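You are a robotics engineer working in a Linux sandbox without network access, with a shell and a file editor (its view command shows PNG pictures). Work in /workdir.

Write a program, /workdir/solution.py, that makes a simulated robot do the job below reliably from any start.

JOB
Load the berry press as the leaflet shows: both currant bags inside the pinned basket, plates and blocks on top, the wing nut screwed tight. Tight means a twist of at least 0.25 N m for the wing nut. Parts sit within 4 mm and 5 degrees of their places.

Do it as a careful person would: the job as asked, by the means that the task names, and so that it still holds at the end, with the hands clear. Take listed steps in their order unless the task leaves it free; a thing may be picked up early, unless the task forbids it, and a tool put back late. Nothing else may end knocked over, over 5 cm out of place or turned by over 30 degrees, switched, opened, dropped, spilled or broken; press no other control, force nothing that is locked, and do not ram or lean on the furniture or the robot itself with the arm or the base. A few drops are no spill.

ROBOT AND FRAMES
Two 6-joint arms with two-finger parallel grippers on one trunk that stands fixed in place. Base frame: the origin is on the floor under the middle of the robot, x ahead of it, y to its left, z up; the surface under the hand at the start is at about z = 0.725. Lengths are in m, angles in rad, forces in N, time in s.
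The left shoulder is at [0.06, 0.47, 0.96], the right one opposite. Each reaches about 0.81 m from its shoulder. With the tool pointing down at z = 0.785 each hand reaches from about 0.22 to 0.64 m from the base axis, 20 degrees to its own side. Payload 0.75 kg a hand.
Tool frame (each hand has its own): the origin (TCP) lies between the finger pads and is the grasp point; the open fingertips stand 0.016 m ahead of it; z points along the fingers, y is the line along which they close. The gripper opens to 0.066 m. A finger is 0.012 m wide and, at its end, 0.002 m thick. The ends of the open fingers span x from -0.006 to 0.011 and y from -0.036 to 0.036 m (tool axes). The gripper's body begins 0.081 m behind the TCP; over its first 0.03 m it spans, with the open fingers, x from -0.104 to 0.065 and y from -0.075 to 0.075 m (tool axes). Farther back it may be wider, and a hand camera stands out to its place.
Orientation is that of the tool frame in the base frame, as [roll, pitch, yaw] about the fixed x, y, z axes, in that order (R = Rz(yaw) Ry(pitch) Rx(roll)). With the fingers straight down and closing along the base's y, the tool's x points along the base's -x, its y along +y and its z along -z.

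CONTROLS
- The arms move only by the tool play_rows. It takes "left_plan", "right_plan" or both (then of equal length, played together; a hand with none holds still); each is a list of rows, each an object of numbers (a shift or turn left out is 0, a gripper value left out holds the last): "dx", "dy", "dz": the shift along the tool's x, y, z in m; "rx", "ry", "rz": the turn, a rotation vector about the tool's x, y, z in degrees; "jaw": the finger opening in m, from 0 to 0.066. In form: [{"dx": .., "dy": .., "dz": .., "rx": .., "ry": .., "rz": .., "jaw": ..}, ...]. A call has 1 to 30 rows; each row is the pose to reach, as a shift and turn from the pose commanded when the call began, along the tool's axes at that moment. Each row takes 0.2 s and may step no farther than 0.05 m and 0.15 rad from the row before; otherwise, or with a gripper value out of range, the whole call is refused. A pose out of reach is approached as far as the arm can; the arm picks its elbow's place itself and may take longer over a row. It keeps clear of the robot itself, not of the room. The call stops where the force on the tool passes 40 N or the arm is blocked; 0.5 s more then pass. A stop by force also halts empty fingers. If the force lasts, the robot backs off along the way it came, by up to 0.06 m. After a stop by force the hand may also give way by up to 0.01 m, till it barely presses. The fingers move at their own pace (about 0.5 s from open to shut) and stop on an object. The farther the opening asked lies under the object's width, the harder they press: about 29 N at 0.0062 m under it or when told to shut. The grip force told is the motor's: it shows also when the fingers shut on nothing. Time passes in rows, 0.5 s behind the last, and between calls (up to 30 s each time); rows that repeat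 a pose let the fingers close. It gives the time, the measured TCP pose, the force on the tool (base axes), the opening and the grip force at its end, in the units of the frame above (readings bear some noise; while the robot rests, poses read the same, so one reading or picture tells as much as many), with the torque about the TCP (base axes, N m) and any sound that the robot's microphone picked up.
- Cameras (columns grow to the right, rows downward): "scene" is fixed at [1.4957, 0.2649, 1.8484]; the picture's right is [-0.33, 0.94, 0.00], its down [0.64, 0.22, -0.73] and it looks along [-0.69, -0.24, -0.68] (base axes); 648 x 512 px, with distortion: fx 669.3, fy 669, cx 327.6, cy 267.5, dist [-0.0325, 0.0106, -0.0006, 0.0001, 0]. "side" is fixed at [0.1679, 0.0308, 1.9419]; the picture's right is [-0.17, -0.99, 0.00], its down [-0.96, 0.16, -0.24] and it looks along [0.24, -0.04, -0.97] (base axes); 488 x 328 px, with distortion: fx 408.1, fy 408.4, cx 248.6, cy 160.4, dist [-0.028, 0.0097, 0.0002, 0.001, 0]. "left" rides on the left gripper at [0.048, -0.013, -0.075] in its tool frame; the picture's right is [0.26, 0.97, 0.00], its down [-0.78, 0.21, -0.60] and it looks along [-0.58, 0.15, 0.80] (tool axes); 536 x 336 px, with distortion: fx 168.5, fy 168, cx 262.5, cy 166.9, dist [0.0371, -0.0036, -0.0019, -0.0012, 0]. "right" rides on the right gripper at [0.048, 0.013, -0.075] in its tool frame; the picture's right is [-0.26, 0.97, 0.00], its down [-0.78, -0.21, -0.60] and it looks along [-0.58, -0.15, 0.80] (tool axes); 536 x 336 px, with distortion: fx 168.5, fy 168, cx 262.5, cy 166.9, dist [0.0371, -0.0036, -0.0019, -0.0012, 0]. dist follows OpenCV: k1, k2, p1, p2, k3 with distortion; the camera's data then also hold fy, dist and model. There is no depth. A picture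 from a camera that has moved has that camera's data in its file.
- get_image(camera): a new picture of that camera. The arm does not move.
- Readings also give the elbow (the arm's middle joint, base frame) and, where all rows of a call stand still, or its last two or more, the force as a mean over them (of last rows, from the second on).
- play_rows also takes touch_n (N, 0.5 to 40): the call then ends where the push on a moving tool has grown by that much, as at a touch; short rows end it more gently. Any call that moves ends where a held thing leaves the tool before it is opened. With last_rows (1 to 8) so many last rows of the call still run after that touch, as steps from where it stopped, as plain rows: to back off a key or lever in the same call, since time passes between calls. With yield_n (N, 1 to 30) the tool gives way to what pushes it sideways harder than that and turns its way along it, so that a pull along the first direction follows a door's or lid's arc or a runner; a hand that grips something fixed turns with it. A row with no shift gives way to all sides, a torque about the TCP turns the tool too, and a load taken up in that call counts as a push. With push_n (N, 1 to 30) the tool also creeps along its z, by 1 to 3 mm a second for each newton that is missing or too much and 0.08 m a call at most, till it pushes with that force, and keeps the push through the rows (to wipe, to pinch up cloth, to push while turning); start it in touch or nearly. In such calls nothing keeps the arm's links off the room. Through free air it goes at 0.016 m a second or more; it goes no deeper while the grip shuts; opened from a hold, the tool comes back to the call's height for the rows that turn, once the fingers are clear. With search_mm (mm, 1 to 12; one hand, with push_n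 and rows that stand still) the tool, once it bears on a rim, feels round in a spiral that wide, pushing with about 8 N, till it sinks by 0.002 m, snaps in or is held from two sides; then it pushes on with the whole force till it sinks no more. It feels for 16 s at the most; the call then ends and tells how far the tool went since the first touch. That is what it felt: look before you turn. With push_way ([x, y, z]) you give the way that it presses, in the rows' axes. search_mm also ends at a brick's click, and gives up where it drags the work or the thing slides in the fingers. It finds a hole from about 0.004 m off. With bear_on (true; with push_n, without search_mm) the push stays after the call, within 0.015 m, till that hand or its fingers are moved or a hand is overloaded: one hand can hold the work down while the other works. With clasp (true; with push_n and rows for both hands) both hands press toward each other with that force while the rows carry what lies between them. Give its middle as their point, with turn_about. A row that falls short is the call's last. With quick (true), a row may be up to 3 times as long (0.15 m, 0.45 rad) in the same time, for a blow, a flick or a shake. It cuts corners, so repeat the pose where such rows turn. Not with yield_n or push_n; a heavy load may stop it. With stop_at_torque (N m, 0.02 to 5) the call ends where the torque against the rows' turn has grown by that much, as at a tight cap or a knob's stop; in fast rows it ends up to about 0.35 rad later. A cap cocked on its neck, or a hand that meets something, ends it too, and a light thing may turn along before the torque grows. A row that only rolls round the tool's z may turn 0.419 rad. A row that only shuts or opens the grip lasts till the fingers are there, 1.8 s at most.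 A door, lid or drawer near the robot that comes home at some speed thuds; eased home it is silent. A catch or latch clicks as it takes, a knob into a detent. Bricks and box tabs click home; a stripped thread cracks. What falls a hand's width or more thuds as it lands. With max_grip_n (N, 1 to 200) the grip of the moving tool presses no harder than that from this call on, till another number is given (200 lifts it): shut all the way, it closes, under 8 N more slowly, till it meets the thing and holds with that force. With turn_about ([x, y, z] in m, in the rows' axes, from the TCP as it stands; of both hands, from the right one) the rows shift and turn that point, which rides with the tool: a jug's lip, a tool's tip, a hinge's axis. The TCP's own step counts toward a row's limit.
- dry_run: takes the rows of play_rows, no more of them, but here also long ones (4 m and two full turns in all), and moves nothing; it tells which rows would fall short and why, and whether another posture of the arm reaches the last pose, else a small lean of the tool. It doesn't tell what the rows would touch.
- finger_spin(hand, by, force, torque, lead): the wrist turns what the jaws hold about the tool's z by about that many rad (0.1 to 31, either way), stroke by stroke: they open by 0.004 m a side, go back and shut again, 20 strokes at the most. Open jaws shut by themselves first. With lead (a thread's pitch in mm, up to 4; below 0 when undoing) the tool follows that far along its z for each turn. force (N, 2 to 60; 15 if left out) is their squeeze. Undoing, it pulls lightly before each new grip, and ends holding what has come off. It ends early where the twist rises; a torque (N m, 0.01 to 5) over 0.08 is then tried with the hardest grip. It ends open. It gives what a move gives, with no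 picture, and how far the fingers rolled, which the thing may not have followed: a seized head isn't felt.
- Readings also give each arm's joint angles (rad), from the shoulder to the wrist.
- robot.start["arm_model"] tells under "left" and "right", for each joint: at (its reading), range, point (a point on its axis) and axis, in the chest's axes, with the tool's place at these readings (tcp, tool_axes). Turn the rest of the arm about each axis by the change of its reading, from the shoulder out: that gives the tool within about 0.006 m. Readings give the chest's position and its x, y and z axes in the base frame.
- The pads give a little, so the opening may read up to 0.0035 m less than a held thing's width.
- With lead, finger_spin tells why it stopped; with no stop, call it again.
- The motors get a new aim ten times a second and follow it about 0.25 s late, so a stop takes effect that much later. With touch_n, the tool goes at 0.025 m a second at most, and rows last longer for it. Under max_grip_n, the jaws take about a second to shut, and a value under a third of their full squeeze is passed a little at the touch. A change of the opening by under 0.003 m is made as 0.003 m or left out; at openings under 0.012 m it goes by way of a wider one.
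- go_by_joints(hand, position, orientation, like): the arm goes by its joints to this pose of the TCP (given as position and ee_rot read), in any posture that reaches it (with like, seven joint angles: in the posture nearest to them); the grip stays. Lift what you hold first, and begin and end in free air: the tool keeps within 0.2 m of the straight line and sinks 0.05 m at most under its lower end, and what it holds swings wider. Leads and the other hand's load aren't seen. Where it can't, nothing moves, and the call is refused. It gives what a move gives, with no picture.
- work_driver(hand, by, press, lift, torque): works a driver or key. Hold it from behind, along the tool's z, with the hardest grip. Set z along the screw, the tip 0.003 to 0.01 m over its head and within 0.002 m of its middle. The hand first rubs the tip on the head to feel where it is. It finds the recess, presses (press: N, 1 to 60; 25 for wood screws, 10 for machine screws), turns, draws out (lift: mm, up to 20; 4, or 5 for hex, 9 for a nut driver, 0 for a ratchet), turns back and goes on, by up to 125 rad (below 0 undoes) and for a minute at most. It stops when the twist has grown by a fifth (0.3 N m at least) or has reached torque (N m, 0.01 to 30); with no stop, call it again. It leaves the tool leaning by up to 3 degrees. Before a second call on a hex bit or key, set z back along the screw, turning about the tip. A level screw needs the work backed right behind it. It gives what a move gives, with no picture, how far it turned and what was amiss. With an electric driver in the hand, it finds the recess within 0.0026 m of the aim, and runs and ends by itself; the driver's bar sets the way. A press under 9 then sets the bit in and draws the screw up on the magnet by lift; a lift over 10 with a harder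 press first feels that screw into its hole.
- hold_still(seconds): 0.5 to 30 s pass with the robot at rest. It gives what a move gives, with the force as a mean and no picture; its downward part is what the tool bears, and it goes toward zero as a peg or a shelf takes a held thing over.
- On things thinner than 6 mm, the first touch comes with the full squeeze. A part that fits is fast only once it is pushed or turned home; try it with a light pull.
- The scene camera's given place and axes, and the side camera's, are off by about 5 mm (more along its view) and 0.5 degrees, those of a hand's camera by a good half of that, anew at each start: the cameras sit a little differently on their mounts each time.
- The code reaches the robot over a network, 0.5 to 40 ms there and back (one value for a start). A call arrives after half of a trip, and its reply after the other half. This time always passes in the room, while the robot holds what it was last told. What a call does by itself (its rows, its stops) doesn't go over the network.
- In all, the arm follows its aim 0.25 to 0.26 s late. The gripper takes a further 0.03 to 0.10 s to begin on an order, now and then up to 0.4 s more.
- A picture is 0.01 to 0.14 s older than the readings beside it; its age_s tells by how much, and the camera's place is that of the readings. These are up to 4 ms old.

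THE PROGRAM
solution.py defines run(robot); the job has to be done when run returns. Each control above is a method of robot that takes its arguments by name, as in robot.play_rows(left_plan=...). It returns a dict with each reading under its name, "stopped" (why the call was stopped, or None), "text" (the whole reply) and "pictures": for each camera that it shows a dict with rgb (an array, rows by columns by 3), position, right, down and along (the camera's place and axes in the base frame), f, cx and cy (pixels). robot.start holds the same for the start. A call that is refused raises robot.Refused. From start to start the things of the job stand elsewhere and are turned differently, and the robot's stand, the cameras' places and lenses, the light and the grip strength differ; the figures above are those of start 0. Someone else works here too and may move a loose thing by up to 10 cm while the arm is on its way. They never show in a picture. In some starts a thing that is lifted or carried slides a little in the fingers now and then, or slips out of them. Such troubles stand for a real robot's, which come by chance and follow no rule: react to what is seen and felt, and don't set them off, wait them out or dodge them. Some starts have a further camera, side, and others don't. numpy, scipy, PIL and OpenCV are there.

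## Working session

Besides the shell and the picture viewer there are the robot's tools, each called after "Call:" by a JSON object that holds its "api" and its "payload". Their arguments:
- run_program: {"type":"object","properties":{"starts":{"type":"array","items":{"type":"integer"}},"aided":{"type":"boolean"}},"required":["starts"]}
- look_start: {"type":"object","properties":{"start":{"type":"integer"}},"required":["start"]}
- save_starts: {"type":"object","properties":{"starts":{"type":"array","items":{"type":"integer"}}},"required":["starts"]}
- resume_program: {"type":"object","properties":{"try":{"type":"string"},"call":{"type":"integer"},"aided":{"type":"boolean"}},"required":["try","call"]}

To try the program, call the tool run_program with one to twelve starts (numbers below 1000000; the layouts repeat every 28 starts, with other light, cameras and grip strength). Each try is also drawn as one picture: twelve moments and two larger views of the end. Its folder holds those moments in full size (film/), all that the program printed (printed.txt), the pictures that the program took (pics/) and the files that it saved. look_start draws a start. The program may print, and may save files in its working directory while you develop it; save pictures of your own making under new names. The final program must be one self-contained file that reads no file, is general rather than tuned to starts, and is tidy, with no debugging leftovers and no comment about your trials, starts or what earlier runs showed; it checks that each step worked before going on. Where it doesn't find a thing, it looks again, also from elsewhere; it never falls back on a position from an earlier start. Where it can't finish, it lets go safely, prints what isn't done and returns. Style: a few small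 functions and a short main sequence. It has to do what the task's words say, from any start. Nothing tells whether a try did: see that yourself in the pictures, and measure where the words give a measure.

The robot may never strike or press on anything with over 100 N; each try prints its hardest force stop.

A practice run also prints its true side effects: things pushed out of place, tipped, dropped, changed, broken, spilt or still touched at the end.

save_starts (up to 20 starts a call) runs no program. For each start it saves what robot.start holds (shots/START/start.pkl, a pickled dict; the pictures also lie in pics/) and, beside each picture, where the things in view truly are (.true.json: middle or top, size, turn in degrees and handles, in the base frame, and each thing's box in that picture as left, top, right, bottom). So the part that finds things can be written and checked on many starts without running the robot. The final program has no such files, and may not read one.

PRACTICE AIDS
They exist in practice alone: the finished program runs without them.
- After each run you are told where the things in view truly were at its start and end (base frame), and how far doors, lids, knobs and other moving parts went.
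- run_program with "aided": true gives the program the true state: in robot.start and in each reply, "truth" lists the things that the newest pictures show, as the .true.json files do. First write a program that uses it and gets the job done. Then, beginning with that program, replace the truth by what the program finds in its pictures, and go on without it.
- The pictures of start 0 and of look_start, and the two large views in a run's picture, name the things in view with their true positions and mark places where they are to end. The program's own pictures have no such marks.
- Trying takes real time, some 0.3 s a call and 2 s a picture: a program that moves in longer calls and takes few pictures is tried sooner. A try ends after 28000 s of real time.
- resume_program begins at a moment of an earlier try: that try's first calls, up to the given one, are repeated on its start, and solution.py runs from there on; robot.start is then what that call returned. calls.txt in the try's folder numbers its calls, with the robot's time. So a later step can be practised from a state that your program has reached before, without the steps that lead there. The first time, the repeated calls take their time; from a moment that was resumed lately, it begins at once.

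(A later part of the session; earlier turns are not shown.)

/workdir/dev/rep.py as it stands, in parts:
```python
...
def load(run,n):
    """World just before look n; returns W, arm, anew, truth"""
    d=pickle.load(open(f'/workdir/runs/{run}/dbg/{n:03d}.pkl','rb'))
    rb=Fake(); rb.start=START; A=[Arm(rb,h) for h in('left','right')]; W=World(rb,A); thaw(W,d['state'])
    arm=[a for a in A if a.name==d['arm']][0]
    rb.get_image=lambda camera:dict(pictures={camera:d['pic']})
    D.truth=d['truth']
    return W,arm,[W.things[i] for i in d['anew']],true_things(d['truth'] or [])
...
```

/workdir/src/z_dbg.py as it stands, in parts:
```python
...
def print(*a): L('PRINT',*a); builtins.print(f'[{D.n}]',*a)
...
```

```bash
cd /workdir; cat src/i_job.py src/k_run.py src/y_truth.py src/z_dbg.py; cat lg lg.py; cat dev/rep.py
```

```text
# ---------------------------------------------------------------- the job

FLOOR, BAG_TOP, THREAD = TABLE + 33.6 * MM, TABLE + 106 * MM, TABLE + 168.4 * MM
SIDES = dict(bag=(0, 1), black=(0,), green=(1,), pin=(0, 1), plate=(0, 1), block=(0, 1), nut=(0,))
TURNS = dict(pin=range(0, 360, 20), block=(0, 180), nut=range(0, 360, 20))


def seat(world, kind, side, degrees=0):
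    """Where a part belongs, going by the parts that are in place. Side 1 is the spout's."""
    placed, press, sign = world.placed, world.known("press")[0].T, 1 - 2 * side

    def point(name, x=0, y=0, z=0):
        return apply(placed[name].T, MM * np.array([[x, y, z]]))[0]

    if kind in ("bag", "black"):
        T = flat(*press[:2, 3], heading(press) + side * np.pi, FLOOR)
    elif kind == "green":
        T = flat(*point(("black", 0), z=80)[:2], heading(placed["black", 0].T) + np.pi, FLOOR)
    elif kind == "pin":
        eye = (point(("black", 0), 77 * sign, z=84) + 2 * point(("green", 1), -77 * sign, z=98)) / 3
        T = flat(*eye[:2], heading(press), FLOOR + 57.7 * MM)
    elif kind == "plate":
        half = (("black", 0), ("green", 1))[side]
        T = flat(*point(half, y=.3, z=90)[:2], heading(placed[half].T), BAG_TOP)
    elif kind == "block":
        a, b = point(("plate", 0), 21 * sign, 29, 27.6), point(("plate", 1), -21 * sign, 29, 27.6)
        T = flat(*(a + b)[:2] / 2, np.arctan2(b[0] - a[0], a[1] - b[1]), (a + b)[2] / 2)
    else:
        T = flat(*press[:2, 3], heading(press), THREAD)
    return T @ turn(z=degrees * DEG)


def install(world, kind):
    """One try to bring a part of this kind into a free place, or to where it can be taken there. Tells if it sits."""
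    search(world)
    seats = [partial(seat, world, kind, side, degrees) for side in SIDES[kind] if (kind, side) not in world.placed
             for degrees in TURNS.get(kind, (0,))]
    thing = min((t for t in world.known(kind) if t not in world.placed.values()), key=lambda t: plan(world, t, seats).cost)
    inspect(world, thing)
    move = plan(world, thing, seats)
    if move.thing is None:
        raise Trouble(f"no way to bring the {kind} to its place")
    carry(world, move)
    if move.seat:
        world.placed[kind, move.seat.args[2]] = thing
    return move.seat is not None


def persist(world, step, *arguments):
    for _ in range(8):
        try:
            if step(world, *arguments):
                return
        except Trouble as trouble:
            print("Trying again:", trouble)
            recover(world)
    raise Trouble(f"gave up on: {step.__name__} {' '.join(arguments)}")


def in_the_way(world, spot):
    """The things that the press would meet on its way to a spot, and points that cover this way."""
    press = world.known("press")[0]
    outline = apply(press.T, press.mesh.cloud[::25])[:, :2]
    swept = np.concatenate([outline + (spot - press.T[:2, 3]) * t for t in np.linspace(.2, 1, 6)])
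    tree = cKDTree(swept)
    return [t for t in world.known() if t is not press
            and tree.query(apply(t.T, t.mesh.cloud[::5])[:, :2], distance_upper_bound=.02)[0].min() < .014], swept


def best_spot(world):
    """Where the press should stand for both arms to work on it, weighed against the effort of getting it there."""
    here = world.known("press")[0].T[:2, 3]

    def cost(spot):
        far = np.array([norm(spot - arm.shoulder[:2]) for arm in world.arms])
        effort = 0
        if spot is not here:
            blockers = in_the_way(world, spot)[0]
            effort = .7 + 4 * norm(spot - here) + sum(1 if t.kind in GRASPS else np.inf for t in blockers)
        return (((far - .58).clip(0) / .045) ** 2).sum() + (max(far.min() - .575, 0) / .02) ** 2 + effort

    nearest = max(world.extent[0][0] + .065, .37)
    return min([here] + [np.array([nearest + x, y]) for x in np.arange(0, .12, .02) for y in np.arange(-.1, .09, .02)], key=cost)


def drag(world, press, spot):
    """Pinches the tray's rim and pulls the press along the table."""
    way = inv(press.T)[:2, :2] @ (spot - press.T[:2, 3])
    angle = np.arctan2(-way[0], way[1]) / DEG
    rim = [(x, y, z, a, ((a - angle) / 8) ** 2) for x, y, z, a, _ in on_arc(98, 43, angle + np.arange(-15, 16, 5), 1)]
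    picks = options(world, press, [press.T], True, grasps(4, rim, range(-40, 41, 10), (-16, -8, 0, 8, 16)))
    ahead = shift(*spot - press.T[:2, 3]) @ press.T
    pick = min(picks, key=lambda o: o.cost + posture_cost(o.arm, ahead @ o.grasp.tool), default=None)
    if pick is None:
        raise Trouble("the press is out of reach")
    arm = pick.arm
    take(world, Move(0, press, arm, pick.grasp, pick.spare, None, None))
    height, arm.load, lead = arm.true[2, 3], None, 0
    for _ in range(25):
        before, rest = press.T, spot - press.T[:2, 3]
        if norm(rest) < .012 or arm.width < .0005:
            break
        goal = shift(*rest / norm(rest) * (min(norm(rest), .02) + lead), height - arm.true[2, 3]) @ arm.true
        start = arm.true
        arm.line(goal, .01, free=False)
        lead = min(norm((goal - arm.true)[:2, 3]), .04)
        press.T = shift(*(arm.true - start)[:2, 3]) @ before
        world.loosen(press, press.T, spread((4, 4, 0), (0, 0, 5)))
        world.look(arm)
    arm.line(arm.true, free=False)
    let_go(world, arm)


def fetch_press(world):
    """One step toward having the press where both arms reach it. Tells whether it is there."""
    search(world)
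    press = world.known("press")[0]
    inspect(world, press)
    spot = best_spot(world)
    if norm(spot - press.T[:2, 3]) < .02:
        return True
    blockers, swept = in_the_way(world, spot)
    if blockers:
        inspect(world, blockers[0])
        move = stopover(world, blockers[0], options(world, blockers[0], [blockers[0].T], True), keep_out=swept)
        if move.thing is None:
            raise Trouble(f"no room to put the {blockers[0].kind} aside")
        carry(world, move)
    else:
        drag(world, press, spot)
    return False


def job(world):
    survey(world)
    persist(world, fetch_press)
    for kind in SIDES:
        while any((kind, side) not in world.placed for side in SIDES[kind]):
            persist(world, install, kind)
    tighten(world)


def run(robot):
    world = World(robot, [Arm(robot, name) for name in ("left", "right")])
    try:
        job(world)
    except (Trouble, robot.Refused) as trouble:
        print("Not done:", trouble)
        recover(world)
    for arm in world.arms:
        travel(world, arm, home(arm))


NAME={'berry press':'press','black-banded basket half':'black','green-banded basket half':'green','currant bag':'bag','pressing plate':'plate','pressing block':'block','locking pin':'pin','wing nut':'nut','pin holder':'holder','leaflet':'leaflet'}
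def true_pose(t):
    k=NAME[t['name']]; yaw=t['yaw']*DEG
    if k=='pin': return flat(*t['centre'][:2],yaw,t['centre'][2])@turn(x=t.get('tilt',0)*DEG)@shift(z=-.031)
    if k=='leaflet': return flat(*t['centre'][:2],yaw+np.pi/2)@shift(x=-.094)
    return flat(*t['centre'][:2],yaw,t['centre'][2]-t['size'][2]/2)@shift(y=-dict(press=-.0095,black=.027,green=.027,plate=.031,bag=.0315).get(k,0))
def true_things(truth):
    if isinstance(truth,dict): truth=truth.get('things',[])
    return [(NAME[t['name']],true_pose(t),t) for t in truth if t['name'] in NAME]
def overlay(view,bodies,z=2,want=None):
    im=cv2.resize((view.rgb[...,::-1]*120).clip(0,255).astype('u1'),None,fx=z,fy=z,interpolation=cv2.INTER_CUBIC)
    r=Render(view,bodies)
    for k in (range(len(bodies)) if want is None else want):
        for u in r.edges(k,3).uv: cv2.circle(im,tuple(int(x) for x in (u+.5)*z),1 if z>2.5 else 0,(0,255,0),-1)
    return im


# ================= development harness (not part of the final program)
import pickle, os, time, json, traceback, builtins
np.set_printoptions(suppress=True,precision=2,linewidth=200)
class D: calls=0; n=0; truth=None; pic=None; t0=time.time(); log=None
def L(*a):
    D.log=D.log or open('log.txt','a'); builtins.print(*a,file=D.log,flush=True)
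def print(*a): L('PRINT',*a); builtins.print(f'[{D.n}]',*a)
class Spy:
    def __init__(s,r): s.r=r; s.start=r.start; s.Refused=r.Refused
    def __getattr__(s,k):
        f=getattr(s.r,k)
        def g(**kw):
            o=f(**kw); D.calls+=1
            if k=='get_image': D.truth=o.get('truth'); D.pic=o['pictures'][kw['camera']]
            elif o.get('stopped'): L('STOP',k,o['stopped'])
            if k!='get_image' and any(w in o.get('text','').lower() for w in('thud','click','crack','sound')): L('SOUND',[l for l in o['text'].split('\n') if any(w in l.lower() for w in('thud','click','crack','sound'))])
            return o
        return g
def f6(e): return '('+' '.join(f'{x:.1f}' for x in e/spread(1,1))+')'
def terr(t):
    c=[gap(t.T,P) for k,P,_ in true_things(D.truth or []) if k==t.kind]
    return min(c,key=lambda e:norm(e[:3])) if c else None
_look=World.look
def look(self,arm,anew=()):
    pre=dict(state=freeze(self),arm=arm.name,anew=[self.things.index(t) for t in anew])
    v=_look(self,arm,anew); D.n+=1; os.makedirs('dbg',exist_ok=True)
    pre.update(pic=D.pic,truth=D.truth); pickle.dump(pre,open(f'dbg/{D.n:03d}.pkl','wb'))
    cv2.imwrite(f'dbg/{D.n:03d}.jpg',overlay(v,self.bodies(arm,self.known()),2)[:620])
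    s=' '.join(f"{'*' if t is arm.load else ''}{t.kind[:3]}:{t.fit:.2f}" for t in self.known() if t.fit is not None and (t.clear or t is arm.load or norm((t.middle-arm.true[:3,3])[:2])<.08))
    L(f'{D.n:3d} c{D.calls} {time.time()-D.t0:.0f}s {arm.name[0]}',((arm.true[:3,3]-[0,0,TABLE])*1000).round().astype(int),f'w{arm.width*1000:.1f}',s,
      *(['hand',f6(gap(arm.in_hand,D.hand0))] if arm.load and hasattr(D,'hand0') else []),*(['goal',f6(gap(arm.load.T,D.goal()))] if arm.load and getattr(D,'goal',None) else []))
    return v
World.look=look
def freeze(w):
    return dict(P=w.P.copy(),hints=[tuple(h) for h in w.hints],extent=w.extent,placed={k:w.things.index(t) for k,t in w.placed.items()},calls=D.calls,n=D.n,
      things=[{k:copy(v) for k,v in vars(t).items() if k!='mesh'} for t in w.things],
      arms=[{k:(w.things.index(v) if k=='load' and v else copy(v)) for k,v in vars(a).items() if k not in('robot','reply')} for a in w.arms])
def thaw(w,s):
    w.P,w.extent,w.hints=s['P'],s['extent'],[Hint(*h) for h in s['hints']]; w.placed={k:w.things[i] for k,i in s['placed'].items()}
    for t,d in zip(w.things,s['things']): vars(t).update(d)
    for a,d in zip(w.arms,s['arms']):
        vars(a).update(d); a.load=None if d['load'] is None else w.things[d['load']]
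def traced(name,say=None,save=False):
    f=globals().get(name)
    def g(*a,**k):
        if save: pickle.dump(freeze(a[0]),open(f'state_{D.calls}.pkl','wb'))
        L('>>',name,f'c{D.calls}',say(*a,**k) if say else ''); return f(*a,**k)
    g.__name__=name
    if f: globals()[name]=g
def say_move(w,m):
    D.hand0=inv(m.grasp.tool); D.goal=None; t=m.thing.T@m.grasp.tool
    return f"{m.thing.kind} {m.arm.name} cost {m.cost:.1f} seat {m.seat and m.seat.args[2:]} contact {apply(m.grasp.tool,PAD[None])[0]*1000} toolz {m.grasp.tool[:3,2].round(2).tolist()} spare {m.spare} rough {m.grasp.rough}"
def say_lower(w,a,goal,way): D.goal=goal; return ''
def report(w):
    P=[T for k,T,_ in true_things(D.truth or []) if k=='press']
    return ' '.join(f'{k[0]}{k[1]}:'+(f6(gap(inv(P[0])@min([T for kk,T,_ in true_things(D.truth) if kk==t.kind],key=lambda T:norm((T-t.T)[:3,3])),inv(w.things[0].T)@t.T)) if P and terr(t) is not None else '')+'est'+f6(gap(inv(w.things[0].T)@t.T,np.eye(4))) for k,t in list(w.placed.items())[-1:])
traced('install',lambda w,k:k+' | last '+report(w),True); traced('fetch_press',None,True); traced('tighten',lambda w:report(w),True); traced('take',say_move); traced('lower',say_lower); traced('let_go'); traced('drag',lambda w,p,s:(s*1000,p.T[:2,3]*1000)); traced('recover')
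_run,_survey=run,survey
RESUME=None
def survey(w):
    if RESUME:
        s=pickle.load(open(RESUME,'rb')); thaw(w,s); D.calls,D.n=s['calls'],s['n']
        for a in w.arms: a.note(w.robot.start) if a.name+'_position' in w.robot.start else None
    else: _survey(w); L('survey',*[t.kind+f6(terr(t)) for t in w.known() if terr(t) is not None])
def run(robot):
    try: _run(Spy(robot))
    except Exception: print(traceback.format_exc()[-900:])
    L('END',f'{time.time()-D.t0:.0f}s')
#!/bin/bash
# lg RUN FROM TO : compact log between look numbers
awk -v a=$2 -v b=$3 '/^ *[0-9]+ c[0-9]/{n=$1} n>=a && n<=b' /workdir/runs/$1/log.txt | sed -E 's/ c[0-9]+ [0-9]+s//; s/  +/ /g; s/0\.([0-9][0-9])( |$)/.\1\2/g' | { if [ -z "$4" ]; then sed -E 's/ (pre|bla|gre|bag|pla|blo|nut|pin|hol|lea):\.?[0-9.]+//g'; else cat; fi; } | cut -c1-${W:-170}
import pickle,numpy as np,cv2
from mont import mont
def load(run): return pickle.load(open(f'runs/{run}/log.pkl','rb'))
def views(run):
    out=[];last=None
    for n,k,o,cmd,t in load(run):
        if 'left_position' in o: last=o
        if n=='get_image': out.append(dict(cam=k['camera'],pic=o['pictures'][k['camera']],target=o.get('target'),read=last,truth=o.get('truth'),run=run))
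    return out
def bgr(v): return v['pic']['rgb'][...,::-1].copy()
from lib import *
exec(open('/workdir/src/z_dbg.py').read().split('def freeze')[0].split('_look=World.look')[0].replace("def print(*a)","def _p(*a)"))
exec('def freeze'+open('/workdir/src/z_dbg.py').read().split('def freeze')[1].split('def traced')[0])
class Fake: pass
START=pickle.load(open('/workdir/shots/0/start.pkl','rb'))
def load(run,n):
    """World just before look n; returns W, arm, anew, truth"""
    d=pickle.load(open(f'/workdir/runs/{run}/dbg/{n:03d}.pkl','rb'))
    rb=Fake(); rb.start=START; A=[Arm(rb,h) for h in('left','right')]; W=World(rb,A); thaw(W,d['state'])
    arm=[a for a in A if a.name==d['arm']][0]
    rb.get_image=lambda camera:dict(pictures={camera:d['pic']})
    D.truth=d['truth']
    return W,arm,[W.things[i] for i in d['anew']],true_things(d['truth'] or [])
def trace_identify(W,TT):
    ident=W.identify
    def identify(*a):
        f=ident(*a)
        if f.T is not None:
            m=apply(f.T,SHAPES[f.kind].middle[None])[0]; d=min([(norm((apply(P,SHAPES[k].middle[None])[0]-m)[:2]),k) for k,P,_ in TT] or [(0,'')])
            print('   id',f.kind,m[:2].round(3),round(f.score,2),round(f.gain),f.whole,'near',d[1],round(d[0]*1000))
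        return f
    W.identify=identify
def crop(view,bodies,centre,radius,z=4):
    part=view.window(centre,radius); return overlay(part,bodies,z)
def chain(run,n0,n1,each):
    """replays looks n0..n1 with the present code; load is set as in the recorded states"""
    W,arm,anew,TT=load(run,n0)
    for n in range(n0,n1+1):
        W2,a2,anew,TT=load(run,n); arm=[a for a in W.arms if a.name==a2.name][0]
        arm.read,arm.width,arm.robot=a2.read,a2.width,a2.robot
        if a2.load and not arm.load:
            arm.load=W.things[W2.things.index(a2.load)]; each('grip',W,arm,a2,TT)
        if not a2.load and arm.load: W.loosen(arm.load,arm.load.T,spread(1.5,2)); arm.load=None
        v=W.look(arm,[W.things[W2.things.index(t)] for t in anew]); each(n,W,arm,v,TT)
def truth_of(t,TT):
    c=[(T,tt) for k,T,tt in TT if k==t.kind]
    return min(c,key=lambda T:norm((T[0]-t.T)[:3,3])) if c else (None,None)
```

```bash
cd /workdir; for r in 49 10; do echo == $r; awk '/stroke 0/{p=1} p' runs/020_start$r/log.txt | grep -v "^ *[0-9]* c" | tail -n 48 | cut -c1-230; done
```

```text
== 49
yaw 12 lag 0.6 [0.06, 0.23, 0.04] [7.9, 7.5, 11.8] z 212.9
yaw -18 lag 0.6 [0.02, 0.18, 0.1] [9.0, 8.4, 12.9] z 212.2
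yaw -48 lag 0.6 [0.23, -0.22, 0.13] [-5.0, -10.9, 0.6] z 211.8
yaw -78 lag 0.8 [0.07, -0.37, 0.19] [0.0, -3.4, 10.0] z 211.8
([([0.397, -0.036, 0.813], -88.0, 0), ([0.407, -0.036, 0.905], 178.0, 0)], [0.848, 0.871, 0.848, 0.871])
yaw -83 lag 0.9 [-0.17, -0.18, 0.18] [-13.9, -22.2, 16.1] z 212.3
([([0.398, -0.035, 0.813], -88.0, 1), ([0.408, -0.034, 0.905], 173.0, 1)], [0.849, 0.872, 0.849, 0.872])
yaw -88 lag 1.0 [-0.15, -0.6, 0.21] [1.0, -1.4, 30.0] z 211.9
([([0.398, -0.035, 0.813], -88.0, 1), ([0.408, -0.034, 0.905], 168.0, 1)], [0.848, 0.872, 0.849, 0.871])
yaw -92 lag 1.2 [-0.27, -0.79, 0.21] [-3.7, -8.5, 28.1] z 212.1
([([0.398, -0.035, 0.813], -88.0, 1), ([0.408, -0.034, 0.905], 163.0, 1)], [0.848, 0.872, 0.849, 0.871])
yaw -97 lag 1.4 [-0.57, -0.63, 0.2] [-0.4, -2.5, 31.5] z 212.1
([([0.398, -0.035, 0.813], -88.0, 1), ([0.408, -0.034, 0.905], 159.0, 1)], [0.849, 0.872, 0.849, 0.872])
yaw -103 lag 0.8 [-0.63, -0.25, 0.13] [0.9, -2.1, 31.9] z 212.4
([([0.398, -0.035, 0.813], -88.0, 1), ([0.408, -0.034, 0.905], 153.0, 1)], [0.849, 0.872, 0.849, 0.872])
yaw -107 lag 1.0 [-0.3, -0.67, 0.2] [-12.0, -16.6, 24.9] z 212.3
([([0.398, -0.035, 0.813], -88.0, 1), ([0.408, -0.033, 0.905], 148.0, 1)], [0.849, 0.872, 0.849, 0.872])
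([([0.398, -0.034, 0.814], -88.0, 2), ([0.409, -0.031, 0.906], 158.0, 2)], [0.849, 0.873, 0.85, 0.872]) nut-fork 105
([([0.397, -0.036, 0.812], -88.0, 0), ([0.407, -0.036, 0.904], 140.0, 0)], [0.848, 0.871, 0.848, 0.871]) (402.4 -34.6 885.0 -0.1 0.0 -173.4)
stroke 7 [ 0.94  0.63  0.65 -0.08  1.5  -2.75] ([([0.397, -0.036, 0.812], -88.0, 0), ([0.407, -0.036, 0.904], 141.0, 0)], [0.848, 0.871, 0.848, 0.871]) (0.1 0.1 159.7 -0.4 -0.0 -85.0)
yaw -178 lag 0.6 [-0.15, -0.16, 0.07] [-7.3, -11.6, 12.1] z 212.4
yaw 152 lag 0.5 [-0.61, 0.46, 0.03] [1.9, -2.1, 21.9] z 212.6
yaw 122 lag 0.5 [-0.62, 0.59, 0.09] [-1.1, -9.0, 22.3] z 212.5
yaw 92 lag 0.4 [-0.35, 0.65, 0.05] [-2.8, -4.7, 18.0] z 212.2
yaw 62 lag 0.5 [0.18, 0.6, 0.09] [-9.4, -13.9, 15.0] z 211.6
yaw 32 lag 0.4 [-0.44, 0.13, 0.04] [6.9, 8.6, 15.7] z 211.3
yaw 2 lag 0.5 [-0.09, -0.11, 0.09] [-5.1, -9.4, 5.6] z 212.0
yaw -28 lag 0.7 [-0.5, 0.38, 0.06] [4.1, 2.5, 14.0] z 211.7
yaw -58 lag 0.4 [-0.19, 0.29, 0.09] [-4.6, -9.0, 6.8] z 211.6
yaw -88 lag 0.2 [-0.28, 0.64, 0.02] [8.2, 9.5, 17.3] z 211.0
([([0.397, -0.036, 0.812], -88.0, 0), ([0.407, -0.036, 0.903], 179.0, 0)], [0.848, 0.871, 0.848, 0.871]) nut-fork 110
([([0.397, -0.036, 0.812], -88.0, 0), ([0.407, -0.036, 0.903], 179.0, 0)], [0.848, 0.871, 0.848, 0.871]) (402.2 -34.3 883.9 0.0 0.0 -149.7)
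stroke 8 [ 0.94  0.59  0.65 -0.08  1.5  -2.81] ([([0.397, -0.036, 0.812], -88.0, 0), ([0.407, -0.036, 0.903], 179.0, 0)], [0.848, 0.871, 0.848, 0.871]) (0.2 0.3 158.3 -0.3 -0.2 -61.6)
yaw -175 lag 0.1 [-0.02, -0.07, 0.02] [-8.8, -12.1, -1.4] z 187.8
yaw 155 lag 0.3 [0.02, -0.01, 0.03] [-8.9, -12.5, -0.9] z 187.2
yaw 125 lag 0.3 [-0.23, 0.11, 0.02] [-0.1, -1.5, 1.5] z 186.9
yaw 96 lag 0.5 [0.2, -0.13, 0.11] [-12.9, -16.8, -1.9] z 187.8
yaw 66 lag 1.2 [0.21, -0.18, 0.28] [-16.4, -22.4, -1.7] z 187.8
([([0.397, -0.036, 0.812], -88.0, 0), ([0.407, -0.036, 0.902], 125.0, 0)], [0.848, 0.871, 0.848, 0.871])
yaw 62 lag 1.5 [-0.24, 0.15, 0.37] [11.5, 15.6, 4.1] z 187.4
([([0.397, -0.036, 0.812], -88.0, 0), ([0.407, -0.036, 0.902], 120.0, 0)], [0.848, 0.871, 0.848, 0.871])
yaw 58 lag 2.4 [0.29, 0.0, 0.64] [-11.6, -17.0, -1.5] z 187.6
([([0.397, -0.036, 0.812], -88.0, 0), ([0.407, -0.036, 0.902], 117.0, 0)], [0.848, 0.871, 0.848, 0.871])
yaw 54 lag 3.7 [0.25, -0.03, 0.86] [-10.5, -14.5, 0.0] z 187.5
([([0.397, -0.036, 0.812], -88.0, 0), ([0.407, -0.036, 0.902], 113.0, 0)], [0.848, 0.871, 0.848, 0.871])
([([0.397, -0.036, 0.812], -88.0, 0), ([0.407, -0.036, 0.902], 113.0, 0)], [0.848, 0.871, 0.848, 0.871]) nut-fork 111
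([([0.397, -0.036, 0.812], -88.0, 0), ([0.407, -0.036, 0.902], 113.0, 0)], [0.848, 0.871, 0.848, 0.871]) (402.5 -34.7 882.4 -0.0 0.0 -5.1)
END 1009s
== 10
([([0.391, 0.02, 0.812], -158.0, 0), ([0.394, 0.011, 0.904], -138.0, 0)], [0.848, 0.871, 0.848, 0.871]) nut-fork 104
([([0.391, 0.02, 0.812], -158.0, 0), ([0.394, 0.011, 0.904], -138.0, 0)], [0.848, 0.871, 0.848, 0.871]) (397.2 12.1 885.5 0.0 -0.0 99.4)
stroke 7 [-0.92  0.55  0.49 -0.04  1.6  -2.74] ([([0.391, 0.02, 0.812], -158.0, 0), ([0.394, 0.011, 0.904], -133.0, 0)], [0.848, 0.871, 0.848, 0.871]) (-0.6 0.2 159.8 0.2 -0.1 -102.1)
yaw 75 lag 0.7 [0.04, 0.51, 0.08] [-2.2, 2.7, 18.8] z 214.3
yaw 44 lag 0.3 [0.18, 0.33, 0.05] [-1.1, -1.7, 20.9] z 214.3
yaw 14 lag 0.6 [0.2, 0.27, 0.08] [-16.2, 17.6, 14.9] z 214.0
yaw -15 lag 0.6 [0.74, 0.24, 0.05] [-7.9, 10.8, 17.7] z 213.7
yaw -45 lag 0.3 [0.47, -0.14, 0.06] [-3.5, 5.1, 17.4] z 213.3
yaw -75 lag 0.7 [-0.12, 0.21, 0.05] [-3.1, 3.9, 6.7] z 213.5
yaw -105 lag 0.6 [0.22, 0.38, 0.11] [6.5, -8.8, 14.1] z 213.6
yaw -136 lag 0.5 [0.07, 0.06, 0.1] [-12.3, 11.3, 3.8] z 213.4
yaw -166 lag 0.6 [0.42, 0.31, 0.1] [0.4, -4.4, 12.3] z 213.4
yaw 165 lag 0.4 [0.6, 0.14, 0.1] [7.8, -12.8, 17.1] z 212.8
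([([0.391, 0.02, 0.812], -158.0, 0), ([0.394, 0.011, 0.903], -86.0, 0)], [0.848, 0.871, 0.848, 0.871]) nut-fork 101
([([0.391, 0.02, 0.812], -158.0, 0), ([0.394, 0.011, 0.903], -86.0, 0)], [0.848, 0.871, 0.848, 0.871]) (397.2 12.2 884.7 0.0 -0.0 94.3)
stroke 8 [-0.92  0.5   0.5  -0.03  1.59 -2.65] ([([0.391, 0.02, 0.812], -158.0, 0), ([0.394, 0.011, 0.903], -86.0, 0)], [0.848, 0.871, 0.848, 0.871]) (-0.4 -0.2 158.5 0.2 -0.1 -108.2)
yaw 70 lag 0.5 [-0.06, 0.01, 0.0] [-11.2, 14.4, -1.9] z 189.2
yaw 39 lag 0.2 [-0.13, -0.15, -0.02] [-13.4, 17.1, -3.1] z 189.7
yaw 10 lag 0.4 [0.25, 0.12, 0.1] [4.3, -6.8, 6.7] z 190.0
STOP play_rows stopped in row 6 (left hand): the torque grew by the amount asked; the commanded pose is now the measured one
TROUBLE the left arm was stopped: stopped in row 6 (left hand): the torque grew by the amount asked; the commanded pose is now the measured one clock: 1421.8
left_position: [0.3957, 0.0122, 0.9124]
left_ee_rot: [-3.128, -0.032, 2.826]
left_wrist_force: [-2.2, 2.3, 2.3]
left_ft_torque: [-0.07, 0.05, 0.19]
left_width: 0.0491
left_grasp_force: 0.1
left_joint angles: [0.927, 0.895, 0.0, 0.637, 0.03, 1.627, 0.613]
left_elbow: [0.2228, 0.2529, 1.
yaw -17 lag 0.8 [-0.07, 0.05, 0.19] [-2.2, 2.3, 2.3] z 187.5
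([([0.391, 0.02, 0.812], -158.0, 0), ([0.394, 0.011, 0.902], -141.0, 0)], [0.848, 0.871, 0.848, 0.871])
yaw -18 lag 1.4 [-0.06, 0.04, 0.17] [7.0, -9.3, 1.7] z 186.7
([([0.391, 0.02, 0.812], -158.0, 0), ([0.394, 0.011, 0.902], -142.0, 0)], [0.848, 0.871, 0.848, 0.871])
yaw -20 lag 1.4 [-0.05, -0.07, 0.14] [-9.1, 10.6, -7.3] z 193.1
([([0.391, 0.02, 0.812], -158.0, 0), ([0.394, 0.011, 0.902], -142.0, 0)], [0.848, 0.871, 0.848, 0.871])
yaw -22 lag 1.5 [0.01, -0.1, 0.2] [9.4, -13.6, 2.7] z 193.4
([([0.391, 0.02, 0.812], -158.0, 0), ([0.394, 0.011, 0.902], -144.0, 0)], [0.848, 0.871, 0.848, 0.871])
yaw -24 lag 1.9 [0.17, -0.09, 0.27] [-9.5, 11.8, 4.2] z 193.1
([([0.391, 0.02, 0.812], -158.0, 0), ([0.394, 0.011, 0.902], -145.0, 0)], [0.848, 0.871, 0.848, 0.871])
yaw -26 lag 1.9 [-0.17, -0.18, 0.37] [-18.2, 21.9, -1.7] z 192.5
([([0.391, 0.02, 0.812], -158.0, 0), ([0.395, 0.011, 0.902], -147.0, 0)], [0.848, 0.871, 0.848, 0.871])
yaw -27 lag 2.3 [0.21, 0.07, 0.5] [5.6, -8.5, 7.5] z 192.6
([([0.392, 0.02, 0.812], -158.0, 0), ([0.395, 0.011, 0.902], -149.0, 0)], [0.848, 0.871, 0.848, 0.871])
yaw -29 lag 2.7 [-0.17, 0.26, 1.28] [-3.8, 5.9, -3.9] z 193.0
([([0.392, 0.02, 0.812], -159.0, 0), ([0.395, 0.011, 0.902], -150.0, 0)], [0.848, 0.871, 0.848, 0.871])
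([([0.392, 0.02, 0.812], -159.0, 0), ([0.395, 0.011, 0.902], -150.0, 0)], [0.848, 0.871, 0.848, 0.871]) nut-fork 113
([([0.392, 0.02, 0.812], -159.0, 0), ([0.395, 0.011, 0.902], -148.0, 0)], [0.848, 0.871, 0.848, 0.871]) (397.1 12.4 882.7 -0.0 0.0 -87.6)
END 1140s
```

```bash
cd /workdir; ls runs/020_start49 | head -40; cat runs/020_start49/printed.txt; tail -5 runs/020_start49/calls.txt; ls runs; nproc; free -g
```

```text
calls.txt
dbg
film
film.png
log.txt
pics
printed.txt
solution.py
state_140.pkl
state_171.pkl
state_201.pkl
state_221.pkl
state_245.pkl
state_273.pkl
state_300.pkl
state_327.pkl
state_347.pkl
state_36.pkl
state_39.pkl
state_400.pkl
state_424.pkl
state_45.pkl
state_455.pkl
state_69.pkl
state_92.pkl
[19] Trying again: the bag is not where it was
[161] Trying again: the block does not go down into its place
649 1250.5 s play_rows
650 1250.5 s get_image
651 1257.3 s play_rows
652 1259.3 s play_rows
653 1261.3 s play_rows
002_start1
004_start1
005_start1
005_start5
006_start9
007_start8
009_start12
009_start22
010_start1
010_start12
011_start1
012_start1
014_start0
014_start15
014_start17
014_start21
014_start26
014_start7
015_start21
016_start21
017_start21
018_start21
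019_start21
020_start10
020_start49
2
               total        used        free      shared  buff/cache   available
Mem:               3           0           3           0           0           3
Swap:              0           0           0
```

```bash
cd /workdir; ./lg 020_start49 14 30 full; echo; ./lg 020_start49 140 175
```

```text
 14 r [ 566 -187 285] w66.0 bag:.66 blo:.76
 15 l [249 188 250] w66.0 gre:.56 hol:.73 pin:.63 pin:.63
 16 l [259 94 250] w66.0 pre:.64 bla:.50 pin:.64 pin:.57
survey press(-5.5 -1.2 0.5 -0.0 0.1 0.4) black(-3.7 -1.3 0.0 0.0 0.0 -0.0) green(-5.3 -2.7 0.0 0.1 0.0 -0.4) bag(-5.2 -1.0 0.0 0.0 -0.0 -0.1) bag(-5.7 -1.5 0.0 -0.0 0.0 -
>> fetch_press c36 
 17 r [367 -37 281] w66.0 pre:.60 gre:.60 pla:.60
>> install c39 bag | last 
 18 r [ 549 -388 206] w66.0 bag:.58
>> take c41 bag right cost 2.0 seat (0, 0) contact [18. 29.53 55. ] toolz [-0.49, 0.08, -0.87] spare 0.016 rough False
 19 r [ 539 -418 113] w59.1 bag:.53
PRINT Trying again: the bag is not where it was
>> recover c43 
>> let_go c43 
>> install c45 bag | last 
 20 r [ 546 -487 206] w66.0 bag:.59
>> take c47 bag right cost 2.0 seat (0, 0) contact [18. 29.53 55. ] toolz [-0.49, 0.08, -0.87] spare 0.016 rough False
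 21 r [ 533 -516 113] w59.1 bag:.68 blo:.75
 22 r [ 534 -516 82] w59.1 bag:.63
 23 r [ 532 -515 86] w42.6 *bag:.59 hand (0.1 -1.0 0.6 0.4 -0.8 -0.3)
>> lower c55 
 24 r [441 -67 183] w42.6 pre:.49 *bag:.60 pla:.68 pin:.48 hand (0.1 -1.1 0.6 0.3 -0.8 -0.2) goal (10.7 -4.8 85.4 -1.2 0.3 -0.2)
 25 r [442 -63 184] w42.6 pre:.51 *bag:.59 pla:.68 pin:.50 hand (0.1 -1.1 0.6 0.3 -0.8 -0.2) goal (12.2 -1.1 86.7 -0.5 0.1 0.1)
 26 r [433 -64 122] w42.6 pre:.49 *bag:.61 pla:.69 hand (0.1 -1.1 0.7 0.3 -0.9 -0.1) goal (2.6 -1.6 24.9 -0.3 -0.2 0.2)
 27 r [430 -63 109] w42.6 pre:.51 *bag:.61 pla:.70 hand (0.1 -1.1 0.7 0.3 -0.9 -0.1) goal (-0.6 -0.0 12.8 0.2 0.2 0.1)
 28 r [430 -63 95] w42.6 pre:.48 *bag:.65 hand (0.1 -1.1 0.7 0.3 -0.9 -0.1) goal (-0.2 -0.3 -1.2 0.1 0.1 -0.0)
>> let_go c66 
 29 r [431 -62 148] w64.4 pre:.49 bag:.62 pla:.68 pin:.62
>> install c69 bag | last bag0:(-0.3 1.1 2.2 0.6 -0.3 0.3)est(0.8 -0.1 32.3 -0.6 0.3 -0.3)
 30 r [ 356 -338 211] w64.4 bag:.60 pla:.71 pla:.67 blo:.72
>> take c72 bag right cost 2.4 seat (1, 0) contact [-24. 28.38 55. ] toolz [0.41, 0.09, -0.91] spare 0.016 rough False

140 r [ 265 -238 32] w21.2 *blo:.59 hand (0.7 -1.7 1.3 0.3 1.0 -0.0) goal (1.0 1.1 2.5 0.4 -0.2 -0.3)
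>> let_go c344 
141 r [ 265 -236 79] w43.0
>> install c347 block | last block1:(-2.3 0.3 0.5 0.1 0.2 0.6)est(-20.3 1.0 134.0 -0.4 0.2 179.4)
142 r [ 272 -239 169] w66.0
>> take c349 block right cost 0.7 seat (0, 0) contact [ 0. -24. 17.] toolz [0.0, 0.17, -0.98] spare 0.016 rough False
143 r [ 277 -216 78] w38.0
144 r [ 278 -216 44] w38.0
145 r [ 281 -216 57] w21.2 *blo:.73 hand (1.2 0.2 -1.2 0.0 0.3 1.0)
>> lower c357 
146 r [373 -67 194] w20.9 *blo:.27 hand (1.2 0.2 -1.2 0.0 0.3 1.0) goal (-0.5 -11.6 34.1 -0.5 0.5 -0.4)
147 r [373 -58 178] w20.9 *blo:.26 hand (1.2 0.2 -1.2 0.0 0.3 1.0) goal (-0.7 -2.1 19.1 -0.7 0.3 0.2)
148 r [375 -55 169] w20.9 *blo:.14 hand (1.2 0.2 -1.2 0.0 0.3 1.0) goal (1.0 1.3 10.3 0.1 -0.1 -0.3)
149 r [374 -56 169] w20.9 *blo:.15 hand (1.2 0.2 -1.2 0.0 0.3 1.0) goal (0.5 0.6 9.4 0.0 0.1 -0.3)
150 r [374 -56 161] w20.9 *blo:.25 hand (4.2 1.0 -5.1 0.2 5.4 1.7) goal (2.3 -0.3 5.8 1.0 -5.2 -0.9)
151 r [375 -57 161] w20.9 *blo:.19 hand (4.2 1.0 -5.1 0.2 5.4 1.7) goal (1.5 -0.6 3.4 0.6 -0.6 -0.9)
152 r [375 -56 161] w20.9 *blo:.21 hand (4.2 1.0 -5.1 0.2 5.4 1.7) goal (1.6 -0.3 3.4 0.2 -0.4 -0.9)
153 r [375 -57 161] w20.9 *blo:.22 hand (4.2 1.0 -5.1 0.2 5.4 1.7) goal (1.9 -0.3 3.4 0.4 -0.4 -0.6)
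>> lower c375 
154 r [376 -68 196] w20.9 *blo:.17 hand (4.2 1.0 -5.1 0.2 5.4 1.7) goal (2.3 -11.1 38.5 -0.0 -0.0 0.1)
155 r [373 -58 177] w20.9 *blo:.32 hand (5.2 -0.0 -6.1 0.5 7.6 2.2) goal (-0.3 -0.5 20.3 0.1 -1.6 -0.4)
156 r [372 -59 168] w20.9 *blo:.28 hand (5.2 -0.0 -6.1 0.5 7.6 2.2) goal (-1.7 -1.2 10.0 -0.2 0.1 -0.3)
157 r [373 -58 168] w20.9 *blo:.27 hand (5.2 -0.0 -6.1 0.5 7.6 2.2) goal (-1.1 -0.6 10.4 -0.1 0.1 0.2)
158 r [375 -57 161] w20.9 *blo:.20 hand (5.2 -0.0 -6.1 0.5 7.6 2.2) goal (0.7 0.2 3.1 0.7 -0.3 -0.5)
159 r [376 -57 161] w20.9 *blo:.22 hand (5.2 -0.0 -6.1 0.5 7.6 2.2) goal (2.2 0.5 3.2 0.5 -0.6 -0.8)
160 r [376 -57 161] w20.9 *blo:.19 hand (5.2 -0.0 -6.1 0.5 7.6 2.2) goal (1.8 0.5 3.3 0.6 -0.5 -1.0)
161 r [377 -58 161] w20.9 *blo:.19 hand (5.2 -0.0 -6.1 0.5 7.6 2.2) goal (2.7 0.0 3.3 0.3 -0.5 -0.3)
PRINT Trying again: the block does not go down into its place
>> recover c391 
>> lower c391 
162 r [ 472 -183 56] w20.9 *blo:.56 hand (5.2 -0.0 -6.1 0.5 7.6 2.2) goal (2.4 1.4 30.9 0.1 -0.5 -0.0)
163 r [ 471 -184 35] w20.9 *blo:.57 hand (5.2 -0.0 -6.1 0.5 7.6 2.2) goal (1.2 0.8 10.7 0.1 -0.4 -0.1)
164 r [ 471 -184 26] w20.9 *blo:.75 hand (4.8 -0.1 -5.4 -0.1 7.6 0.1) goal (1.7 0.0 1.1 1.5 -0.5 2.1)
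>> let_go c398 
>> install c400 block | last block1:(0.5 -1.2 1.7 -0.6 1.2 2.8)est(-23.2 0.5 132.8 1.9 0.9 -177.8)
165 r [ 450 -180 166] w66.0
>> take c402 block right cost 0.7 seat (0, 0) contact [ 0. -24. 17.] toolz [0.0, 0.09, -1.0] spare 0.016 rough False
166 r [ 464 -185 79] w38.0
167 r [ 465 -185 46] w38.0
168 r [ 464 -184 53] w20.9 *blo:.60 hand (-1.9 -0.5 -0.9 0.5 -0.1 -0.1)
>> lower c411 
169 r [384 -64 197] w20.9 *blo:.44 hand (-1.9 -0.5 -0.9 0.5 -0.1 -0.1) goal (3.4 -8.0 37.0 -0.2 -0.4 -0.4)
170 r [379 -58 179] w20.9 *blo:.37 hand (-1.9 -0.5 -0.9 0.4 -0.1 -0.1) goal (-1.0 -1.5 18.4 -0.5 0.3 -0.4)
171 r [380 -56 171] w20.9 *blo:.54 hand (-1.9 -0.5 -0.9 0.4 -0.1 -0.1) goal (-0.2 0.8 10.9 -0.1 -0.0 -0.2)
172 r [380 -56 161] w20.9 *blo:.50 hand (-1.9 -0.5 -0.9 0.4 -0.1 -0.1) goal (0.0 0.8 0.1 -0.0 -0.1 -0.1)
>> let_go c421 
173 r [380 -57 208] w43.0
>> install c424 nut | last block0:(0.2 0.3 1.0 0.4 0.9 0.2)est(18.1 0.5 133.5 -0.5 -0.9 3.8)
174 l [501 335 177] w66.0
>> take c427 nut left cost 0.3 seat (0, 40) contact [ 0. 0. 25.] toolz [0.34, 0.0, -0.94] spare 0.016 rough False
175 l [487 332 86] w46.9
```

```bash
cd /workdir; cat mont.py; cat > /tmp/m.py <<'E'
import sys,cv2,numpy as np
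run=sys.argv[1]; ims=[]
for n in sys.argv[2:]:
    im=cv2.imread(f'/workdir/runs/{run}/dbg/{int(n):03d}.jpg')[60:600,230:850].copy(); cv2.putText(im,n,(5,25),0,.8,(0,255,255),2); ims.append(im)
while len(ims)%3: ims.append(0*ims[0])
cv2.imwrite('/workdir/v/a.png',np.vstack([np.hstack(ims[i:i+3]) for i in range(0,len(ims),3)]))
E
cp /tmp/m.py dev/m.py; python dev/m.py 020_start49 145 147 148 150 158 172
```

```text
import sys,cv2,numpy as np
def mont(files,out,cols,scale=1.0,label=True):
    ims=[cv2.imread(f) if isinstance(f,str) else f for f in files]
    ims=[cv2.resize(i,None,fx=scale,fy=scale,interpolation=cv2.INTER_CUBIC if scale>1 else cv2.INTER_AREA) for i in ims]
    h=max(i.shape[0] for i in ims);w=max(i.shape[1] for i in ims)
    rows=(len(ims)+cols-1)//cols
    M=np.zeros((rows*h,cols*w,3),np.uint8)
    for k,i in enumerate(ims):
        r,c=divmod(k,cols);M[r*h:r*h+i.shape[0],c*w:c*w+i.shape[1]]=i
        if label and isinstance(files[k],str): cv2.putText(M,files[k][-34:],(c*w+3,r*h+12),0,0.4,(0,255,255),1)
    cv2.imwrite(out,M)
if __name__=='__main__':
    mont(sys.argv[4:],sys.argv[1],int(sys.argv[2]),float(sys.argv[3]))
```

View /workdir/v/a.png

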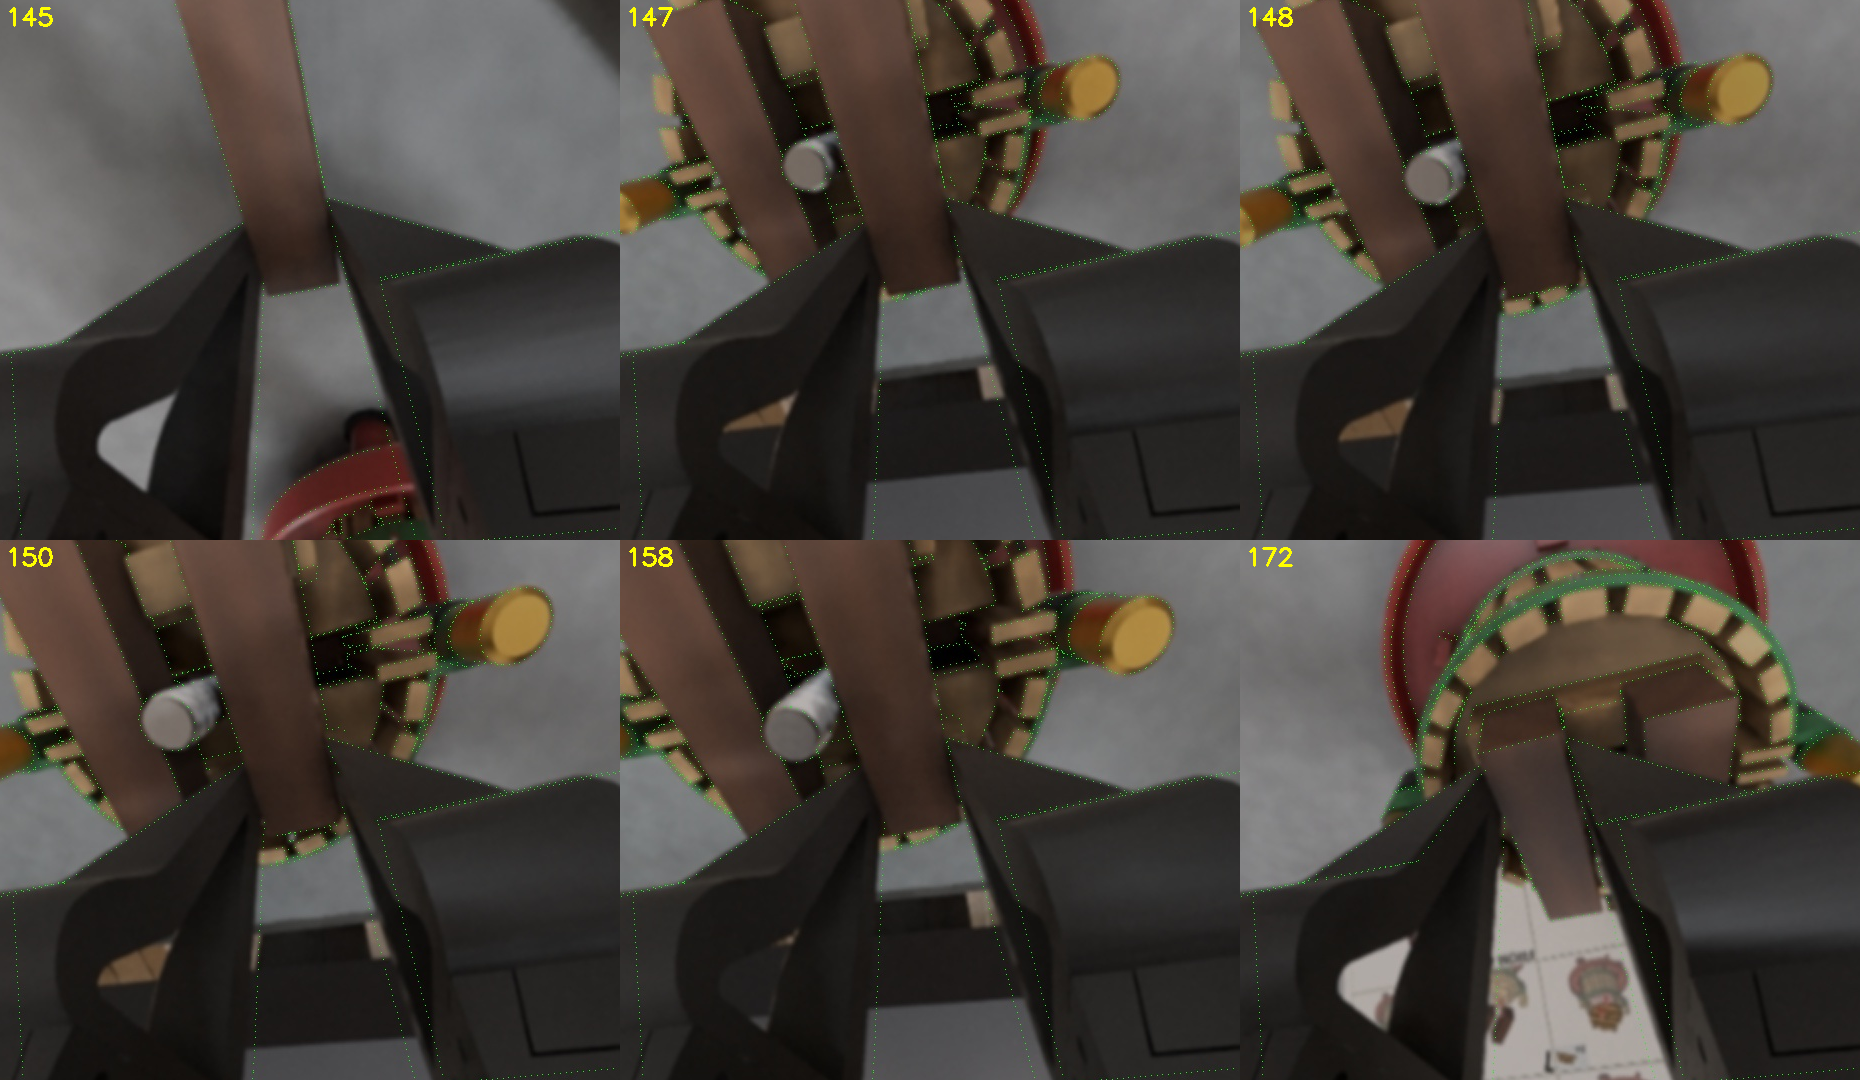

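```bash
cd /workdir; cat > /tmp/t.py <<'E'
from rep import *
for n in list(range(147,162))+[170,171,172]:
    W,arm,anew,TT=load('020_start49',n)
    P=[T for k,T,_ in TT if k=='press']
    print(n,[(k,np.round(np.array(t['centre'])*1000).astype(int).tolist(),t['yaw'],t.get('tilt')) for k,T,t in TT if k in('block','plate','press')])
E
./py /tmp/t.py
```

```text
147 [('press', [397, -37, 812], -88.0, 0), ('plate', [440, -34, 848], -87.0, 0), ('block', [407, -57, 887], -87.0, 4), ('plate', [375, -37, 848], 93.0, 0), ('block', [407, -14, 871], 92.0, 0)]
148 [('press', [397, -37, 812], -88.0, 0), ('plate', [440, -34, 848], -87.0, 0), ('block', [409, -54, 878], -87.0, 4), ('plate', [375, -37, 848], 93.0, 0), ('block', [407, -14, 871], 92.0, 0)]
149 [('press', [397, -37, 812], -88.0, 0), ('plate', [439, -33, 848], -87.0, 0), ('block', [408, -55, 877], -87.0, 4), ('plate', [375, -37, 848], 93.0, 0), ('block', [407, -14, 871], 92.0, 0)]
150 [('press', [397, -37, 812], -88.0, 0), ('plate', [439, -33, 848], -87.0, 0), ('block', [408, -55, 871], -87.0, 0), ('plate', [375, -37, 848], 93.0, 0), ('block', [407, -14, 871], 93.0, 0)]
151 [('press', [397, -37, 812], -88.0, 0), ('plate', [439, -32, 848], -86.0, 0), ('block', [408, -54, 871], -86.0, 0), ('plate', [375, -36, 848], 93.0, 0), ('block', [407, -13, 871], 93.0, 0)]
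152 [('press', [397, -37, 812], -88.0, 0), ('plate', [439, -31, 848], -85.0, 0), ('block', [408, -54, 871], -86.0, 1), ('plate', [375, -36, 848], 93.0, 0), ('block', [406, -13, 871], 94.0, 0)]
153 [('press', [397, -37, 812], -88.0, 0), ('plate', [439, -31, 848], -85.0, 0), ('block', [409, -53, 871], -85.0, 0), ('plate', [375, -36, 848], 93.0, 0), ('block', [406, -13, 871], 94.0, 0)]
154 [('press', [397, -37, 812], -88.0, 0), ('plate', [438, -31, 848], -85.0, 0), ('block', [409, -64, 906], -84.0, 1), ('plate', [375, -36, 848], 93.0, 0), ('block', [406, -13, 871], 94.0, 0)]
155 [('press', [397, -37, 812], -88.0, 0), ('plate', [438, -31, 848], -85.0, 0), ('block', [405, -55, 887], -85.0, 1), ('plate', [375, -36, 848], 93.0, 0), ('block', [406, -13, 871], 94.0, 0)]
156 [('press', [397, -37, 812], -88.0, 0), ('plate', [438, -31, 848], -85.0, 0), ('block', [405, -55, 877], -84.0, 3), ('plate', [375, -36, 848], 93.0, 0), ('block', [406, -13, 871], 94.0, 0)]
157 [('press', [397, -37, 812], -88.0, 0), ('plate', [438, -31, 848], -85.0, 0), ('block', [405, -55, 877], -84.0, 3), ('plate', [375, -36, 848], 93.0, 0), ('block', [406, -13, 871], 94.0, 0)]
158 [('press', [397, -37, 812], -88.0, 0), ('plate', [439, -31, 848], -85.0, 0), ('block', [407, -54, 871], -84.0, 0), ('plate', [375, -36, 848], 94.0, 0), ('block', [407, -13, 871], 94.0, 0)]
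159 [('press', [397, -37, 812], -88.0, 0), ('plate', [439, -31, 848], -85.0, 0), ('block', [409, -54, 871], -84.0, 1), ('plate', [376, -36, 848], 93.0, 0), ('block', [407, -13, 871], 94.0, 0)]
160 [('press', [397, -37, 812], -88.0, 0), ('plate', [439, -31, 848], -85.0, 0), ('block', [409, -54, 871], -84.0, 1), ('plate', [375, -37, 848], 94.0, 0), ('block', [406, -14, 871], 95.0, 0)]
161 [('press', [397, -37, 812], -88.0, 0), ('plate', [438, -31, 848], -86.0, 0), ('block', [409, -55, 871], -83.0, 1), ('plate', [375, -38, 848], 94.0, 0), ('block', [405, -14, 871], 97.0, 0)]
170 [('press', [397, -37, 812], -88.0, 0), ('plate', [438, -31, 848], -86.0, 0), ('block', [406, -57, 889], -84.0, 0), ('plate', [375, -38, 848], 94.0, 0), ('block', [405, -14, 871], 97.0, 0)]
171 [('press', [397, -37, 812], -88.0, 0), ('plate', [438, -31, 848], -86.0, 0), ('block', [407, -55, 882], -84.0, 1), ('plate', [375, -38, 848], 94.0, 0), ('block', [405, -14, 871], 97.0, 0)]
172 [('press', [397, -37, 812], -88.0, 0), ('plate', [438, -31, 848], -85.0, 0), ('block', [408, -55, 871], -83.0, 1), ('plate', [375, -38, 848], 95.0, 0), ('block', [405, -14, 871], 97.0, 0)]
```

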